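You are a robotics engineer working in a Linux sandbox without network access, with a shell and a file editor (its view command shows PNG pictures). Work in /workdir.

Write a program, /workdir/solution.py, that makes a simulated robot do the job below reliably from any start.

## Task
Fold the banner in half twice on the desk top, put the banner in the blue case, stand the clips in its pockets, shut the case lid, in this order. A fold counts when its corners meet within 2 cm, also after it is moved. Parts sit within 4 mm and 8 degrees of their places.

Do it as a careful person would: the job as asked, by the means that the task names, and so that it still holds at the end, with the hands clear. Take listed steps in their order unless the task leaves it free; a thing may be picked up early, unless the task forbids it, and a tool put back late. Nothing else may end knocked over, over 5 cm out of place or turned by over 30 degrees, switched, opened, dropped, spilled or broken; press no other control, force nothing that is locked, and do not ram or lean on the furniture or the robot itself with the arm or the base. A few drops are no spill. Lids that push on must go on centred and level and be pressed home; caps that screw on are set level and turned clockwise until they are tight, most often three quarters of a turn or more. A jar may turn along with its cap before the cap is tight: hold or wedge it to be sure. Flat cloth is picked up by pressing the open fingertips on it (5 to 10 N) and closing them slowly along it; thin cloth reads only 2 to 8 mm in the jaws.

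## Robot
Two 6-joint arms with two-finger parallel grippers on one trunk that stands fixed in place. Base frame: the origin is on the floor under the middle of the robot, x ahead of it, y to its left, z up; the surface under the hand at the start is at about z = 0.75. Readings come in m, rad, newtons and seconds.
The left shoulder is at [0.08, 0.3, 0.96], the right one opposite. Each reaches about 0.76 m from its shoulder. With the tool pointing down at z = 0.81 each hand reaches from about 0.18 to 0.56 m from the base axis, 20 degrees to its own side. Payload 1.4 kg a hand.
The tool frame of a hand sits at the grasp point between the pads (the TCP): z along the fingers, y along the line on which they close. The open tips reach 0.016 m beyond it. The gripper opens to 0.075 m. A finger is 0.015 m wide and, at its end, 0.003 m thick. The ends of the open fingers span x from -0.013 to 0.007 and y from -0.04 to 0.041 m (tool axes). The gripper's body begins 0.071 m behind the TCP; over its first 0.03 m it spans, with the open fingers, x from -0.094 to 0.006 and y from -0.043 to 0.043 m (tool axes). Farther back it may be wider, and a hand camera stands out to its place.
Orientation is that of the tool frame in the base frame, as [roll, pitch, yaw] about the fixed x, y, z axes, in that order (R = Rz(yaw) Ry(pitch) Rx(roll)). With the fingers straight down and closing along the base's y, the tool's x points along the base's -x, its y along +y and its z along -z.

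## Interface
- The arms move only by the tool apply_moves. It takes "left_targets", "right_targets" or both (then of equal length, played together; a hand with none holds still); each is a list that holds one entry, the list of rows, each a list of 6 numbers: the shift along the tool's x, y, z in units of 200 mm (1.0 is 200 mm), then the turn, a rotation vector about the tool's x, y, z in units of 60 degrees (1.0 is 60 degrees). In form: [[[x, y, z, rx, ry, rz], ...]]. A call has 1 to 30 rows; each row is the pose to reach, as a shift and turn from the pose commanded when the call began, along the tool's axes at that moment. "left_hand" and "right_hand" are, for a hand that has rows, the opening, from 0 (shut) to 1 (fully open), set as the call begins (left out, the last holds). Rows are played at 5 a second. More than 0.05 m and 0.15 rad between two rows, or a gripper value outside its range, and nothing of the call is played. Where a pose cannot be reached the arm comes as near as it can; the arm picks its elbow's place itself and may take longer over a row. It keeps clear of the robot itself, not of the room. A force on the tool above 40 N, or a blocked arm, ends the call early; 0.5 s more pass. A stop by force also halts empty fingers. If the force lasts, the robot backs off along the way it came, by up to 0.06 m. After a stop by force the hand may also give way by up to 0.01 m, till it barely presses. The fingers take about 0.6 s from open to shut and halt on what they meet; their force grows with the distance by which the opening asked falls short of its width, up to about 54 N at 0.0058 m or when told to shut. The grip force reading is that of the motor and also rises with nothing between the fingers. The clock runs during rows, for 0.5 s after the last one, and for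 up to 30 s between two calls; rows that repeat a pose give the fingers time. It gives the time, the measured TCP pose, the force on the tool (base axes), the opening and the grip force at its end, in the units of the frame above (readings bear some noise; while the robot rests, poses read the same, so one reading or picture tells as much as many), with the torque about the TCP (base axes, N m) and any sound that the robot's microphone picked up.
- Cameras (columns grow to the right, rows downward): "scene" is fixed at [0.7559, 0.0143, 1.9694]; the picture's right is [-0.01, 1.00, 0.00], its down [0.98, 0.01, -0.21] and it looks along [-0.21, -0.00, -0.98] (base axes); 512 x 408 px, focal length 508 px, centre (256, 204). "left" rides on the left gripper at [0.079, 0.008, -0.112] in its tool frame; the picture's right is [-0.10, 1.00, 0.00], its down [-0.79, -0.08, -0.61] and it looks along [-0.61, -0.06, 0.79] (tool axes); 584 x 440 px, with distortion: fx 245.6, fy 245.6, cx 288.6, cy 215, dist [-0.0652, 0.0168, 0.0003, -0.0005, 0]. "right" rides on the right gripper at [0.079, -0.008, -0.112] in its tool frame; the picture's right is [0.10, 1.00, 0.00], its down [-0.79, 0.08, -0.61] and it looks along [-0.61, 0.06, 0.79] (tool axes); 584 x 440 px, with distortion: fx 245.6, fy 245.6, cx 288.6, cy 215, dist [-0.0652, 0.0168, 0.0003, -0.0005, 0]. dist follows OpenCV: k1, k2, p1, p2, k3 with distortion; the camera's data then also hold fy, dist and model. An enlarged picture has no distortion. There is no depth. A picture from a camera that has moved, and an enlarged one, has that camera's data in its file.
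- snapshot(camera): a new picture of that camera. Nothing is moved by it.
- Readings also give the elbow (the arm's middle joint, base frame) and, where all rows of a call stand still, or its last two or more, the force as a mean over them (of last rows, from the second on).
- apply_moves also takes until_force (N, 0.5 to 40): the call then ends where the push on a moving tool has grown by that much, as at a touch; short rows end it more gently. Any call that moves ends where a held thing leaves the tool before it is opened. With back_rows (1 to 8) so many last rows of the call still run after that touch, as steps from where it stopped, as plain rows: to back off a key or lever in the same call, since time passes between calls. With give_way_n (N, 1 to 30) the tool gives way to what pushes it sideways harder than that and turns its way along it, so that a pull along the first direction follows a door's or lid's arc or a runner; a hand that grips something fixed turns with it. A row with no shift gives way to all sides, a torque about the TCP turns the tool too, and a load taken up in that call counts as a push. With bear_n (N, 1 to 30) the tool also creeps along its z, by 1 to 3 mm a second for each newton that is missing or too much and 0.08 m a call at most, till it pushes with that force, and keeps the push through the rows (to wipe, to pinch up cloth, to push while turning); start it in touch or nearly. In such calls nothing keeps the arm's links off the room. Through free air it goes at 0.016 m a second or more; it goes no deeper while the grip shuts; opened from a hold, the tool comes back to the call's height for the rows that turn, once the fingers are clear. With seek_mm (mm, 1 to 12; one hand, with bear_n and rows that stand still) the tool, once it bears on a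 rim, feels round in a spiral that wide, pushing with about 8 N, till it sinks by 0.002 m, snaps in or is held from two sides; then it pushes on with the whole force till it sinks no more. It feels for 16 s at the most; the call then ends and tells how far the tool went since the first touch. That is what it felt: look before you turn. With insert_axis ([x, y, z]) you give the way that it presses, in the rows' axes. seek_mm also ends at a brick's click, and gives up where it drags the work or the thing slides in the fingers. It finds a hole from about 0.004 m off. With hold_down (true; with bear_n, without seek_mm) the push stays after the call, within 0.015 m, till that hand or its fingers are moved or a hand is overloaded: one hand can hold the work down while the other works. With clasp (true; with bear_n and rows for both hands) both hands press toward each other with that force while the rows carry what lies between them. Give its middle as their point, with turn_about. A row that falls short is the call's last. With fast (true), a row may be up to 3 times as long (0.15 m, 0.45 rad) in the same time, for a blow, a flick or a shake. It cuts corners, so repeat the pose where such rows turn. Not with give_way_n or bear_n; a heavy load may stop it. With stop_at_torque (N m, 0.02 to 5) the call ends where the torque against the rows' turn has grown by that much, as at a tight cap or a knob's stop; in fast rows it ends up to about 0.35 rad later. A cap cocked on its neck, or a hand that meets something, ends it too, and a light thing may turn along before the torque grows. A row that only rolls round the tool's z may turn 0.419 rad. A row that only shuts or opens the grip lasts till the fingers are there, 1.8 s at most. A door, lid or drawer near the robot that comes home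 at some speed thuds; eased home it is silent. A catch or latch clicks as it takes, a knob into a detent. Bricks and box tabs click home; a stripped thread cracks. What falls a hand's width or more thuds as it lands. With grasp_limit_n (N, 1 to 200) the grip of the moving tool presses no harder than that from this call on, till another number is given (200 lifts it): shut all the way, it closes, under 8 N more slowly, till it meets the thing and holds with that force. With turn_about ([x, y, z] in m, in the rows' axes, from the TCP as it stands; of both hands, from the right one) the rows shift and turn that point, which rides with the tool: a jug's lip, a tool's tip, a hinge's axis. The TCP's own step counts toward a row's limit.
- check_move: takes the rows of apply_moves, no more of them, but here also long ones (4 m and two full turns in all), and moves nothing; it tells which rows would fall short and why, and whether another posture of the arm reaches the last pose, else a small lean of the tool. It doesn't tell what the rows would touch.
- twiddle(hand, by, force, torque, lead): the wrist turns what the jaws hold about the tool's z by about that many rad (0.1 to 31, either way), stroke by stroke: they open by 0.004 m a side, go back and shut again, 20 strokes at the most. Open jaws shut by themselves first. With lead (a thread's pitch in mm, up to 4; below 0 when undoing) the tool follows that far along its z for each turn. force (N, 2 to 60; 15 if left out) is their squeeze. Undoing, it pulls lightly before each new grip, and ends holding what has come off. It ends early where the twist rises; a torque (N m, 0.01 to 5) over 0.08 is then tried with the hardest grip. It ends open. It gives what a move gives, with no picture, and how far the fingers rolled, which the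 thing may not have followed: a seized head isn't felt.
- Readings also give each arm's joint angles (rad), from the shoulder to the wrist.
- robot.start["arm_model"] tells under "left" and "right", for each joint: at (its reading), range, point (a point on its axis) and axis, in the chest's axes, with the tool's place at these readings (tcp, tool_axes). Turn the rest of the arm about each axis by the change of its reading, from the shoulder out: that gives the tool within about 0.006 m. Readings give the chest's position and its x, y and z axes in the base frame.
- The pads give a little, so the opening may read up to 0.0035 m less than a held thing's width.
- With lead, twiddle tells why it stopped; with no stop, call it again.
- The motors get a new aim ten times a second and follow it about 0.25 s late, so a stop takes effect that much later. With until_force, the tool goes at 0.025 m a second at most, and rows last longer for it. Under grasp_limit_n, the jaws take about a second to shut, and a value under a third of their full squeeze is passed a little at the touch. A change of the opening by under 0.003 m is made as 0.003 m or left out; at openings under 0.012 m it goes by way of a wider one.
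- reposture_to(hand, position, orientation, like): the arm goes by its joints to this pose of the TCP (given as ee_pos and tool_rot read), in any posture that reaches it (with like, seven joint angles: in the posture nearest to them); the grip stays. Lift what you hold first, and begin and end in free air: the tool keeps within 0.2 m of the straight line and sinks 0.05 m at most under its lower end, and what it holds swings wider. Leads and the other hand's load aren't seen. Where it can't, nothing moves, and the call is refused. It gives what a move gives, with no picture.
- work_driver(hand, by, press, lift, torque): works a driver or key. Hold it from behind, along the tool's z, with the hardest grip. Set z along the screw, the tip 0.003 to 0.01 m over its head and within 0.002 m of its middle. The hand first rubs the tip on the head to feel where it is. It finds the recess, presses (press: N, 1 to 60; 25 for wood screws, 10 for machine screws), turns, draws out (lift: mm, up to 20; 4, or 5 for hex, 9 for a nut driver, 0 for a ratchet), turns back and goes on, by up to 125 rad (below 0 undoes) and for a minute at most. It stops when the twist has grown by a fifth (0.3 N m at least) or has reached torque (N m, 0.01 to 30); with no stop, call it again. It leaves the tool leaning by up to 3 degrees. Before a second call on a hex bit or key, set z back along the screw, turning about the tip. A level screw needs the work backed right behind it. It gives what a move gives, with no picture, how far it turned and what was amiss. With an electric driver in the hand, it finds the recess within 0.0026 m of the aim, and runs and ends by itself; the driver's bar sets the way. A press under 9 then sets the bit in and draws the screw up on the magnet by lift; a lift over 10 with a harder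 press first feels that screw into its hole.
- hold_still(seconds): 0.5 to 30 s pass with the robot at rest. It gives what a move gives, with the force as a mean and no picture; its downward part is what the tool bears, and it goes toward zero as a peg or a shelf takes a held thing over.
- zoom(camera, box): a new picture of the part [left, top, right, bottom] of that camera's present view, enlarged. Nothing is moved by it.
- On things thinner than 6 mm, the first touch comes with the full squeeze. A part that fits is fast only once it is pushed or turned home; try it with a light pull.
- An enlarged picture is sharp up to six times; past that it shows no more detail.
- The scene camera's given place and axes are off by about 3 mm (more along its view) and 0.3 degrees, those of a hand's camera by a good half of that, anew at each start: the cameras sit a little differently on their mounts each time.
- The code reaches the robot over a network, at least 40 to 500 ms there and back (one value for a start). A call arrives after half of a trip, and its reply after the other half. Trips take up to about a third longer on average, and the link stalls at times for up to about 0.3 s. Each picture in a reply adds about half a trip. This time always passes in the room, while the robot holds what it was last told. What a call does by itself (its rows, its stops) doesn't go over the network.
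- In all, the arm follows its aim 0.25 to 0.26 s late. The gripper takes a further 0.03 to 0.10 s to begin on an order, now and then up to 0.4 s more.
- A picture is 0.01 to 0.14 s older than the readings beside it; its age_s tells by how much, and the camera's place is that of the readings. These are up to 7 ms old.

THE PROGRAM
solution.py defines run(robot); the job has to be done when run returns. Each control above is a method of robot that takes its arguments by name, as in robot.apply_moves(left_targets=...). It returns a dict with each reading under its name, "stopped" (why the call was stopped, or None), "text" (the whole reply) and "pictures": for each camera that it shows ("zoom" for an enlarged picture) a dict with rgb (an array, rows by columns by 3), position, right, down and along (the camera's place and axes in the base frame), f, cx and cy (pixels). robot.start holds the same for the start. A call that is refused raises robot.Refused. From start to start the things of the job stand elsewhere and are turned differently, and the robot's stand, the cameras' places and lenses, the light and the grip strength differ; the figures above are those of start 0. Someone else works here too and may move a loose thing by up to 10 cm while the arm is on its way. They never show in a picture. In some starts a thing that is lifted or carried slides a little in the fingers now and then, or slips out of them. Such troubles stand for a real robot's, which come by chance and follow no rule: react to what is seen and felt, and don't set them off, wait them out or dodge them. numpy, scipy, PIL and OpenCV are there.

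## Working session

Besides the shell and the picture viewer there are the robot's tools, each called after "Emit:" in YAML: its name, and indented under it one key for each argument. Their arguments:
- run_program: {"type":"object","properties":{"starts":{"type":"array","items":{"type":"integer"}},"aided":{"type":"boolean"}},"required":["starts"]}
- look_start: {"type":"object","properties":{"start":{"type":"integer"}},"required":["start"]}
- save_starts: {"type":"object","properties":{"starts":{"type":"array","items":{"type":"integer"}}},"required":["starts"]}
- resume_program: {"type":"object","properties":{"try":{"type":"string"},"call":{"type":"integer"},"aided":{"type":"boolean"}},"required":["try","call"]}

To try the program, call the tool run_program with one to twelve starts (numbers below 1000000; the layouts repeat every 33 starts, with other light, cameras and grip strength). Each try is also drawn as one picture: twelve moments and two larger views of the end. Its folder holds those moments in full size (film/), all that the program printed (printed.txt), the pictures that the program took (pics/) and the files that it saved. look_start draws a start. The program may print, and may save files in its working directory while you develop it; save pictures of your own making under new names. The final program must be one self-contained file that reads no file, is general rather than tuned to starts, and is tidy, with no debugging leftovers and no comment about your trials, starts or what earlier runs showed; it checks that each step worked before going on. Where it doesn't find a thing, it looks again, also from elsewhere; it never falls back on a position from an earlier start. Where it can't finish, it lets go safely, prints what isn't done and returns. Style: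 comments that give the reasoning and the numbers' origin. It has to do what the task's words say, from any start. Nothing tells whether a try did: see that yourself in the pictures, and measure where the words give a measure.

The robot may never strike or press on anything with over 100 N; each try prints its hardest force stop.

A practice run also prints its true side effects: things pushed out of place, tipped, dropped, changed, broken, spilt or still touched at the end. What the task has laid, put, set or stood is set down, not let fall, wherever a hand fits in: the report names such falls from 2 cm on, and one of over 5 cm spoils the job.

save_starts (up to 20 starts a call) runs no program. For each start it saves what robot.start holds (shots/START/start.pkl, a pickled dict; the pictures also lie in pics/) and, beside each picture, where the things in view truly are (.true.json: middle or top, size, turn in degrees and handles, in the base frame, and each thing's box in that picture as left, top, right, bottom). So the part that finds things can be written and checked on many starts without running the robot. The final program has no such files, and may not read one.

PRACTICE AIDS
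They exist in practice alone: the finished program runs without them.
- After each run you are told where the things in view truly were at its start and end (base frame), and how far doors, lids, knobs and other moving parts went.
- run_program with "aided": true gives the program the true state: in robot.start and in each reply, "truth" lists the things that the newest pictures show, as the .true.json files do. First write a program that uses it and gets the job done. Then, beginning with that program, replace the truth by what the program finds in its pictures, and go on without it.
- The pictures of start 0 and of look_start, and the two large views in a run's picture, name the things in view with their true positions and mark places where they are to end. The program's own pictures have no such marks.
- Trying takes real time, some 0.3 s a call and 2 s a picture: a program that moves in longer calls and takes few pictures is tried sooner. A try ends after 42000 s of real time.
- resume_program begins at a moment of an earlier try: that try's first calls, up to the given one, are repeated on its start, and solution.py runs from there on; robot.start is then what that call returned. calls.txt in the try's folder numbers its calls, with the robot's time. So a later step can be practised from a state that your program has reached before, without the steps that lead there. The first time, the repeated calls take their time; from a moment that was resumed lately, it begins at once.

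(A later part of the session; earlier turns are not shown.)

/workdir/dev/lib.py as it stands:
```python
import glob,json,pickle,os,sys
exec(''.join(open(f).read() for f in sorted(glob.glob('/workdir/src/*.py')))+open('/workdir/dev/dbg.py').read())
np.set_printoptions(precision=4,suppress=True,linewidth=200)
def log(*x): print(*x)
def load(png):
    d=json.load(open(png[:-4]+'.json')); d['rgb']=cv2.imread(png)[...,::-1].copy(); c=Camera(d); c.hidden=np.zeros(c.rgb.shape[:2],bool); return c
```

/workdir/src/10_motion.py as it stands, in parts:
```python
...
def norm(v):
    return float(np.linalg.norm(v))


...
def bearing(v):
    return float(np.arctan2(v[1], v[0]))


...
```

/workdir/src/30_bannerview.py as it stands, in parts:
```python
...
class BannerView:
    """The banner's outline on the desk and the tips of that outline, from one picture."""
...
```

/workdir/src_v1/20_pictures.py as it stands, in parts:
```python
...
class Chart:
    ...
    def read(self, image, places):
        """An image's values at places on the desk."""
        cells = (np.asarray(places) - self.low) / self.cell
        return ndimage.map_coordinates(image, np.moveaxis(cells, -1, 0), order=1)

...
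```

```bash
cd /workdir && cat src/45_calibration.py | sed -n 1,40p; sed -n 1,109p src/20_pictures.py | grep -n "def \|class " ; grep -n "def clear_lane" -B2 -A40 src/70_clips.py; sed -n 1,200p dev/mock.py | cut -c1-170
```

```text
# ---------------------------------------------------------------------------------------------
# Calibration: the hands lie several degrees from where they read, almost wholly through zero errors
# of the joints. A few looks at the case from each hand tell these, and the cameras' own errors.
# ---------------------------------------------------------------------------------------------

# Places of the TCP in the case's frame and the spots looked at: near ones first, all well above banner and clips.
VIEWPOINTS = {
    "right": [([-0.11, 0.0, 0.16], [-0.03, 0.0, 0.0]), ([-0.03, -0.12, 0.14], [-0.02, 0.0, 0.0]),
              ([-0.08, 0.27, 0.16], [-0.02, 0.0, 0.0])],
    "left": [([-0.12, 0.22, 0.17], [-0.02, 0.0, 0.0]), ([0.03, 0.3, 0.17], [0.0, 0.0, 0.0]),
             ([-0.12, 0.46, 0.2], [0.0, 0.0, 0.0])],
}


def looking_pose(hand, point, target):
    """A pose at the point whose camera has the target in the half of its picture that the fingers leave free."""
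    way = target - point - UP * 0.11
    yaw = bearing(way)
    out = outward(hand, point)
    yaw = out + np.clip(wrap(yaw - out), -1.6, 1.6)
    tilt = max(0.0, np.arctan2(norm(way[:2]) + 0.08, -way[2]) - 0.35)
    return within_reach(hand, (point, tool(yaw, min(tilt, 0.8))))


class Calibration:
    """A linear least-squares estimate of the case's place, the scene camera's error and each arm's errors."""

    def __init__(self, eyes):
        self.eyes, self.case = eyes, eyes.case
        mount = [0.0017] * 3 + [0.003] * 3
        spread = np.concatenate([[0.03, 0.03, 0.05], [0.003] * 3 + [0.005] * 3, [0.035] * 6, mount, [0.035] * 6, mount])
        self.normal, self.pull = np.diag(spread**-2.0), np.zeros(len(spread))
        self.slots = {"scene": slice(3, 9), "left": slice(9, 21), "right": slice(21, 33)}
        self.errors = np.zeros(len(spread))

    def add(self, name, effect, pivot, change, covariance):
        """Take in that a camera, as now corrected, still needed this change to fit the case."""
        rows = np.zeros((6, len(self.errors)))
        rows[:, self.slots[name]] = effect
        rows[:2, :2] = -np.eye(2)
6:class Camera:
9:    def __init__(self, picture):
18:    def moved(self, change, pivot):
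24:    def pixels(self, points):
35:    def rays(self, pixels):
40:    def on_plane(self, pixels, height):
45:    def sample(self, image, points, outside=0):
51:def tints(rgb):
57:def purpleness(rgb):
63:def blueness(rgb):
69:def orangeness(rgb):
75:def disc(radius):
79:def covered(rgb):
84:def fill_hull(mask, pixels):
88:def box_corners(low, high):
92:class Chart:
95:    def __init__(self, low, high, height=0.0, cell=0.001):
100:    def read(self, image, places):
105:    def outline(self, mask):
152-        return True
153-
154:    def clear_lane(self):
155-        """Move the clips that stand where the banner has to be spread into a row at the desk top's left end."""
156-        side, moved = self.eyes.first_case.place[1], False
157-        for _ in range(8):
158-            clips = self.survey(len(POCKET_YS))
159-            self.outline = self.eyes.banner().line[::5]
160-            inside = [clip for clip in clips if clip.place[1] < side + 0.72
161-                      and (clip.place[0] < self.edge + 0.4 or np.linalg.norm(self.outline - clip.place, axis=1).min(initial=1) < 0.05)]
162-            if not inside:
163-                break
164-            clip = max(inside, key=lambda clip: clip.place[1] - clip.place[0])
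165-            self.others = [other for other in clips if other is not clip]
166-            spots = [np.array([self.edge + x, side + y]) for y in (0.785, 0.86) for x in np.arange(0.045, 0.34, 0.01)]
167-            spot = next(spot for spot in spots if all(norm(spot - other.place) > 0.068 for other in self.others))
168-            hold = self.pick("left", clip, spot)
169-            if hold:
170-                self.put(hold, spot, outward("left", spot))
171-            moved = True
172-        self.outline = self.outline[:0]
173-        return moved
174-
175-    def set_out(self, hold):
176-        """Stand the held clip where the right hand can take it upright. Returns it, or None if it was lost."""
177-        best, least = None, np.inf
178-        for x, y in product(np.arange(0.05, 0.3, 0.02), np.arange(0.21, 0.6, 0.02)):
179-            place = np.array([self.edge + x, self.case.place[1] + y])
180-            cost = max(norm(place - ARM_ROOT["right"]) - 0.42, 0) * 20 + norm(place - ARM_ROOT[hold.hand])
181-            if cost < least and all(norm(place - other.place) > 0.085 for other in self.others):
182-                # Its length is to point toward the right arm, as far as the hand's yaw allows.
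183-                out = outward(hold.hand, place)
184-                yaw = out + np.clip(wrap(outward("right", place) + hold.twist - out, np.pi), hold.tilt - 1.3, 1.3 - hold.tilt)
185-                pose = hold.pose(place, yaw)
186-                if joint_room(hold.hand, *pose) > 0.1 and self.room(hold.hand, pose, hold.opening) > 0.01:
187-                    best, least = (place, yaw), cost
188-        return Clip(*best[0], best[1] - hold.twist) if self.put(hold, *best) else None
189-
190-    def view_pocket(self, pocket, seat):
191-        """What the right hand's camera shows of a pocket and the held clip, or None."""
192-        camera, (point, axes) = self.eyes.from_hand("right"), self.arms.pose("right")
193-        case = self.eyes.case_from("right", camera)
194-        if case is None:
"""kinematic mock: python3 dev/mock.py START  (runs solution.py)"""
import sys,os,pickle,json,time
os.environ["OMP_NUM_THREADS"]=os.environ["OPENBLAS_NUM_THREADS"]="1"
os.makedirs('/tmp/mock',exist_ok=True)
exec(open('/workdir/solution.py').read())
np.set_printoptions(precision=3,suppress=True,linewidth=200)
class Mock:
    class Refused(Exception): pass
    def __init__(s,n,clipsonly=False):
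        s.start=pickle.load(open(f'/workdir/shots/{n}/start.pkl','rb'))
        T=json.load(open(f'/workdir/shots/{n}/pics/000_scene.true.json'))['things']; s.start['truth']=T
        l=[x for x in T if x['name']=='case lid'][0]; s.case=Case(l['pivot'][0]-.131,l['pivot'][1],0)
        s.clips=[[np.array([*x['centre'][:2],.75]),yawed(np.radians(x['yaw']))] for x in T if 'clip' in x['name']]
        s.cmd={h:(np.array(s.start[h+'_ee_pos']),Rotation.from_euler('xyz',s.start[h+'_tool_rot']).as_matrix()) for h in HANDS}
        s.q={h:joints_for(h,*s.cmd[h])[0] for h in HANDS}; s.gap={h:.075 for h in HANDS}; s.held={}; s.t=0
        s.cam={}
        for h in HANDS:
            p=s.start['pictures'][h]; o,R=s.cmd[h]; s.cam[h]=(R.T@(np.array(p['position'])-o),[R.T@np.array(p[k]) for k in('right','down','along')])
        s.o=s.case.place+[-.175,0]; s.stage=0; s.minclear=1
        s.polys=[[(.12,.47),(.18,.48),(.25,.53),(.33,.5),(.33,.38),(.2,.4),(.17,.45)],[(.12,.24),(.17,.3),(.15,.5),(.07,.5),(.06,.32)],
                 [(.26,.2),(.26,.68),(.03,.53),(.08,.44),(.03,.36)],[(.04,.19),(.3,.22),(.3,.56),(.04,.59)],[(.04,.19),(.34,.19),(.34,.59),(.04,.59)],[(.04,.19),(.19,.19)
    def lp(s,P): return np.array([s.lane.point(*p) for p in P])
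    def stripes(s):
        return {3:[[(.026,-.15),(.034,-.15),(.034,.15),(.026,.15)]],4:[[(.026,-.15),(.034,-.15),(.034,.15),(.026,.15)]],5:[[(0,.074),(.15,.074),(.15,.066),(0,.066)]]}.get
    def poly(s):
        if s.stage==0: return np.array(s.polys[0])+s.o
        if s.stage==1: p=pose_for('left',s.q['left'])[0][:2]; return p+[(0,-.42),(.06,-.3),(.04,-.12),(-.04,-.12),(-.06,-.3)]
        if s.stage==2: return s.lp([(.24,-.25),(.24,.25),(0,.07),(.05,0),(0,-.07)])
        if s.stage==3: return s.lp([(0,-.15),(.3,-.15),(.3,.15),(0,.15)])
        if s.stage==4: return s.lp([(0,-.15),(.2,-.15),(.2,.15),(0,.15)])
        if s.stage==5: return s.lp([(0,-.1),(.15,-.1),(.15,.1),(0,.1)])
        return np.array([(.131,-.1),(.281,-.1),(.281,.1),(.131,.1)])+s.o
    def state(s):
        r=dict(time=round(s.t,1),stopped=None,text='',pictures={})
        for h in HANDS:
            p,R=pose_for(h,s.q[h]); r.update({h+'_ee_pos':p.tolist(),h+'_tool_rot':Rotation.from_matrix(R).as_euler('xyz').tolist(),h+'_finger_gap':s.gap[h],h+'_force':[0
        return r
    def reposture_to(s,hand,position,orientation,like=None):
        s.cmd[hand]=(np.array(position),Rotation.from_euler('xyz',orientation).as_matrix()); s.q[hand]=joints_for(hand,*s.cmd[hand])[0]; s.t+=1; return s.state()
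    def hold_still(s,seconds): s.t+=seconds; return s.state()
    def apply_moves(s,**k):
        n=0
        for h in HANDS:
            p,R=pose_for(h,s.q[h])
            if h+'_hand' in k and k[h+'_hand']*.075>0.001 and h not in s.held: s.gap[h]=k[h+'_hand']*.075
            if h+'_hand' in k:
                assert h+'_targets' in k
                g=k[h+'_hand']*.075
                if g==0 and s.gap[h]>0.001 and h not in s.held:
                    near=[c for c in s.clips if norm(c[0]+[0,0,.025]-p)<.03]
                    if near: c=near[0]; s.held[h]=(c,R.T@(c[0]-p),R.T@c[1]); s.gap[h]=.024
                    elif p[2]<.79: s.held[h]='cloth'; s.gap[h]=.002; s.stage+= s.stage in(0,5)
                    elif norm(p-s.case.on_lid(.27))<.02: s.held[h]='lid'; s.gap[h]=.06
                    else: s.gap[h]=0
                elif g>0:
                    s.held.pop(h,None)
                    s.gap[h]=g
            if h+'_targets' in k:
                rows=np.array(k[h+'_targets'][0]); assert 1<=len(rows)<=30 and n in(0,len(rows)); n=len(rows); o,A=s.cmd[h]; last=(o,A)
                for r in rows:
                    pose=(o+A@r[:3]*.2,A@turn(r[3:]*np.pi/3))
                    if stride(last,pose)>(.15 if k.get('fast') else .05): raise s.Refused('row too long')
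                    last=pose; q=joints_for(h,*pose)[0]; s.q[h]=np.clip(s.q[h],q-JOINT_DRAG/.8,q+JOINT_DRAG/.8); now=pose_for(h,s.q[h])
                    if s.held.get(h)=='lid': v=s.case.local(now[0])-HINGE; s.case.lid=np.arctan2(v[2],-v[0]); s.case.lid*=s.case.lid>.15
                    c=s.case.clearance(h,now,False)
                    if c<0.01 and s.held.get(h)!='lid' and s.case.lid>1: log('MOCK near lid',h,round(c,3),now[0].round(3))
                    low=arm_spheres(h,now); z=(low[0][:,2]-low[1])[[5,6,7,8,9,14,15]].min()
                    if z<.757: log('MOCK low',h,round(z,3))
                    bb=np.linalg.norm(np.maximum(np.abs(low[0]-[0,0,.45])-[.163,.44,.4],0),axis=1)-low[1]
                    if bb.min()<0.005: log('MOCK beam',h,round(bb.min(),3),bb.argmin())
                s.cmd[h]=last
                if isinstance(s.held.get(h),tuple): c,dp,dR=s.held[h]; p,R=pose_for(h,s.q[h]); c[0],c[1]=p+R@dp,R@dR; c[0][2]=max(c[0][2],.754 if norm(p[:2]-s.case.place)
        a,b=(arm_spheres(h,pose_for(h,s.q[h])) for h in HANDS); d=(np.linalg.norm(a[0][:,None]-b[0],axis=-1)-a[1][:,None]-b[1]).min()
        if d<0.01: log('MOCK arms near',round(d,3))
        s.t+=.2*n+.7; return s.state()
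    def render(s,pic,shape):
        pic=dict(pic,rgb=np.zeros(shape+(3,),np.uint8)); c=Camera(pic)
        px=np.stack(np.meshgrid(np.arange(shape[1]),np.arange(shape[0])),-1).reshape(-1,2); rays=c.rays(px)
        rgb=np.tile([150.,135,110],(len(px),1)); depth=np.full(len(px),np.inf)
        cs=s.case.solid()
        if s.stage>=6: k=np.flatnonzero((cs.paints==1)&(abs(cs.halves[:,1]-POCKET_HALF[1])<1e-4)); cs.middles[k,2]-=.0075
        parts=[(cs,[(150,150,160),(50,95,190)])]+[(CLIP.placed(*k),[0,(210,110,45)]) for k in s.clips]
        parts.append((Solid.of([([-.28,-.025,-.002],[-.258,.025,.002],1)],.01).placed(s.case.point(HINGE),turn([0,s.case.lid,0])),[0,(210,110,45)]))
        for so,col in parts:
            P=c.pixels(so.edges()[0]); m=((px>P.min(0)-9)&(px<P.max(0)+9)).all(1); i=np.flatnonzero(m)
            if len(i)==0: continue
            pa,d=so.trace(c.position,rays[i]); hit=d<depth[i]
            for v in (0,1): rgb[i[hit&(pa==v)]]=col[v]
            depth[i[hit]]=d[hit]
        m=np.zeros(shape,np.uint8); P=s.poly(); P=np.vstack([np.linspace(a,b,9) for a,b in zip(P,np.roll(P,-1,0))]); cv2.fillPoly(m,[(c.pixels([at(p,.003) for p in P])*8)
        rgb[(m.ravel()>0)&((depth==np.inf)|(s.stage>=6))]=(85,50,140)
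        for P in s.stripes():
            m=np.zeros(shape,np.uint8); P=s.lp(P); P=np.vstack([np.linspace(a,b,9) for a,b in zip(P,np.roll(P,-1,0))]); cv2.fillPoly(m,[(c.pixels([at(p,.003) for p in P])
            rgb[(m.ravel()>0)&(depth==np.inf)]=(170,160,190)
        pic['rgb']=cv2.GaussianBlur(rgb.reshape(shape+(3,)),(0,0),.7).astype(np.uint8); return pic
    def reply(s,k,pic):
        s.t+=.2; P=s.poly()
        return dict(time=round(s.t,1),pictures={k:pic},stopped=None,text='',truth=[dict(name='banner',own_corners=[at(p,0).round(3).tolist() for p in (P[[0,0,3,3]] if s.s
    def snapshot(s,camera):
        pic=dict(s.start['pictures'][camera])
        if camera!='scene':
            p,R=pose_for(camera,s.q[camera]); o,ax=s.cam[camera]; pic.update(position=p+R@o,right=R@ax[0],down=R@ax[1],along=R@ax[2])
        return s.reply(camera,s.render(pic,pic['rgb'].shape[:2]))
    def zoom(s,camera,box):
        p=dict(s.start['pictures']['scene']); k=min(512/(box[2]-box[0]),408/(box[3]-box[1]))
        p['f']*=k; p['cx']=(p['cx']-box[0])*k; p['cy']=(p['cy']-box[1])*k
        if 'fy' in p: p['fy']*=k
        return s.reply('zoom',s.render(p,(int(k*(box[3]-box[1])),int(k*(box[2]-box[0])))))
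_sp=ClothHands.span; ClothHands.span=lambda s:min(_sp(s),0.452 if s.arms.robot.r.stage<2 else 0.255)
_hl=Spreader.hang_and_lay; _hg=ClothHands.hang
def hl(s,least):
    M.spreading=True; r=_hl(s,least); M.spreading=False
    if r: M.lane=r[0]; M.stage+=1; log('MOCK stage',M.stage,'lane',mm(M.lane.origin-M.o),round(M.lane.slant,2))
    return r
def hg(s,grasp,lane):
    r=_hg(s,grasp,lane)
    if not M.spreading: M.lane=lane; M.stage+=1; log('MOCK stage',M.stage,'lane',mm(M.lane.origin-M.o),round(M.lane.slant,2))
    return r
Spreader.hang_and_lay=hl; ClothHands.hang=hg; Mock.spreading=False
n=int(sys.argv[1]); os.makedirs(f'/tmp/mock/{n}',exist_ok=True); os.chdir(f'/tmp/mock/{n}'); os.system('rm -f log.txt view*')
M=Mock(n); M.stage=int(sys.argv[2]) if len(sys.argv)>2 else 0
cv2.setNumThreads(1)
if os.environ.get('CLOTH'): ClipHands.stand_clips=ClipHands.clear_lane=LidHand.shut_lid=lambda s:None
run(M); print(open('log.txt').read() if os.path.exists('log.txt') else '')
```

```bash
cd /workdir && sed -n 6,48p src/20_pictures.py; cat > /tmp/t2.py <<'P'
exec(open('/workdir/dev/lib.py').read())
for n in range(33):
    c=load(f'/workdir/shots/{n}/pics/000_scene.png'); T=json.load(open(f'/workdir/shots/{n}/pics/000_scene.true.json'))['things']
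    b=[x for x in T if x['name']=='banner'][0]; C=np.array(b['own_corners']); m=C[:,:2].mean(0)
    v=BannerView(c,m-.17,m+.17,0.01)
    out=[]
    for t in sorted(v.tips,key=lambda t:t.angle-5*norm(t.place-v.middle))[:4]:
        d=np.linalg.norm(C[:,:2]-t.place,axis=1); k=d.argmin()
        out.append(f"a{np.degrees(t.angle):.0f} r{100*norm(t.place-v.middle):.0f} b{np.degrees(bearing(t.place-v.middle)):.0f}"+(f" C{k}z{1000*(C[k,2]-.75):.0f}" if d[k]<.02 else ''))
    print(n,' | '.join(out))
P
python3 /tmp/t2.py
```

```text
class Camera:
    """A picture together with the place that it was taken from."""

    def __init__(self, picture):
        self.rgb = np.asarray(picture["rgb"])
        self.position = np.array(picture["position"], float)
        self.axes = np.array([picture["right"], picture["down"], picture["along"]], float).T
        self.focal = np.array([picture["f"], picture.get("fy", picture["f"])], float)
        # The given centre counts from the picture's corner, the pixel indices from a pixel's middle.
        self.centre = np.array([picture["cx"], picture["cy"]], float) - 0.5
        self.lens = np.array(picture.get("dist", np.zeros(5)), float)

    def moved(self, change, pivot):
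        """This camera shifted by change[:3] and turned about the pivot by change[3:]."""
        camera, spin = copy(self), turn(change[3:])
        camera.position, camera.axes = pivot + spin @ (self.position - pivot) + change[:3], spin @ self.axes
        return camera

    def pixels(self, points):
        local = (np.asarray(points) - self.position) @ self.axes
        depth = np.maximum(local[..., 2], 1e-3)
        x, y = np.clip(local[..., 0] / depth, -3, 3), np.clip(local[..., 1] / depth, -3, 3)
        k1, k2, p1, p2, k3 = self.lens
        r2 = x * x + y * y
        radial = 1 + r2 * (k1 + r2 * (k2 + r2 * k3))
        bent = np.stack([x * radial + 2 * p1 * x * y + p2 * (r2 + 2 * x * x),
                         y * radial + p1 * (r2 + 2 * y * y) + 2 * p2 * x * y], -1)
        return bent * self.focal + self.centre

    def rays(self, pixels):
        flat = ((np.asarray(pixels, float) - self.centre) / self.focal).reshape(-1, 1, 2)
        straight = cv2.undistortPoints(flat, np.eye(3), self.lens).reshape(-1, 2)
        return np.column_stack([straight, np.ones(len(straight))]) @ self.axes.T

    def on_plane(self, pixels, height):
        rays = self.rays(pixels)
        reach = (DESK_Z + height - self.position[2]) / np.minimum(rays[:, 2], -1e-3)
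        return (self.position + rays * reach[:, None])[:, :2]

    def sample(self, image, points, outside=0):
        """The values of an image of this camera where the points (an array of rows and columns) show."""
        where = self.pixels(points).astype(np.float32)
        return cv2.remap(image, where[..., 0], where[..., 1], cv2.INTER_LINEAR, borderValue=(outside,) * 4)
0 a59 r15 b173 | a77 r9 b-107 | a95 r11 b49 C3z1 | a103 r9 b-76
1 a82 r15 b165 C0z2 | a93 r13 b-24 | a98 r11 b45 C3z2 | a102 r11 b-156
2 a27 r14 b173 C0z16 | a76 r12 b-3 | a93 r11 b-52 | a112 r8 b-143
3 a83 r12 b174 C0z10 | a103 r13 b-60 | a108 r11 b-12 C2z1 | a118 r11 b-74
4 a5 r16 b172 C0z26 | a83 r12 b-30 | a94 r12 b48 C3z2 | a107 r10 b-140
5 a41 r16 b179 C0z29 | a77 r13 b-158 | a87 r13 b48 C3z1 | a101 r13 b-31
6 a74 r15 b147 C0z1 | a100 r14 b-54 | a94 r9 b18 C3z4
7 a40 r16 b165 C0z14 | a83 r14 b-30 | a87 r11 b-163 | a90 r11 b45 C3z1
8 a39 r13 b141 C0z18 | a106 r11 b-34 | a115 r12 b-49 C2z1 | a124 r11 b-77
9 a45 r12 b169 C0z18 | a80 r12 b-40 | a107 r10 b-67 | a111 r9 b-166
10 a55 r13 b155 C0z16 | a75 r10 b-70 | a108 r8 b-102 | a121 r11 b-13
11 a49 r13 b169 | a124 r10 b-53 | a123 r9 b-158
12 a49 r14 b121 | a102 r11 b8 C3z23 | a113 r9 b170 | a129 r8 b54
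13 a34 r14 b144 C0z18 | a91 r12 b-24 | a102 r10 b174 | a112 r9 b54
14 a61 r15 b145 C0z1 | a82 r11 b166 | a102 r13 b-33 | a105 r9 b-170
15 a15 r15 b146 C0z15 | a82 r11 b23 C3z1 | a93 r13 b-24 | a107 r11 b171
16 a73 r16 b138 C0z10 | a99 r14 b-44 | a109 r11 b169 | a115 r11 b-96
17 a73 r15 b142 | a79 r12 b32 C3z1 | a92 r13 b-54 | a94 r12 b178
18 a70 r16 b148 C0z4 | a103 r12 b8 C3z21 | a113 r13 b-72 | a111 r11 b179
19 a34 r15 b144 C0z20 | a98 r9 b-121 | a112 r12 b-33 | a117 r11 b37
20 a90 r14 b-46 | a91 r13 b145 C0z4 | a84 r9 b-169 | a121 r13 b-60
21 a19 r15 b143 C0z16 | a75 r10 b-95 | a100 r12 b170 | a96 r10 b32 C3z1
22 a53 r10 b-2 C2z1 | a61 r11 b179 C0z14 | a103 r11 b-56 | a115 r10 b82
23 a70 r15 b144 C0z15 | a86 r10 b16 C3z1 | a111 r13 b-55 | a111 r9 b-165
24 a53 r12 b147 | a76 r9 b86 | a88 r8 b-135 | a94 r10 b-62
25 a41 r15 b149 C0z15 | a73 r15 b-48 | a93 r10 b-17 C2z1 | a101 r9 b18
26 a80 r12 b144 | a79 r9 b4 | a109 r10 b-39 C2z4 | a125 r12 b-58
27 a34 r16 b142 C0z9 | a69 r12 b165 | a94 r10 b-174 | a118 r9 b6 C2z1
28 a56 r12 b150 C0z12 | a91 r9 b-9 C2z1 | a109 r11 b-20 | a122 r11 b-71
29 a45 r12 b171 C0z10 | a59 r11 b-25 C2z7 | a107 r14 b-53 | a106 r9 b-161
30 a11 r16 b141 C0z23 | a99 r12 b-69 | a108 r10 b-109 | a112 r10 b90
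31 a76 r15 b142 C0z1 | a96 r14 b-55 | a86 r10 b7 C3z1 | a119 r10 b-98
32 a91 r14 b-30 | a97 r15 b147 C0z8 | a92 r11 b-173 | a101 r10 b103
```

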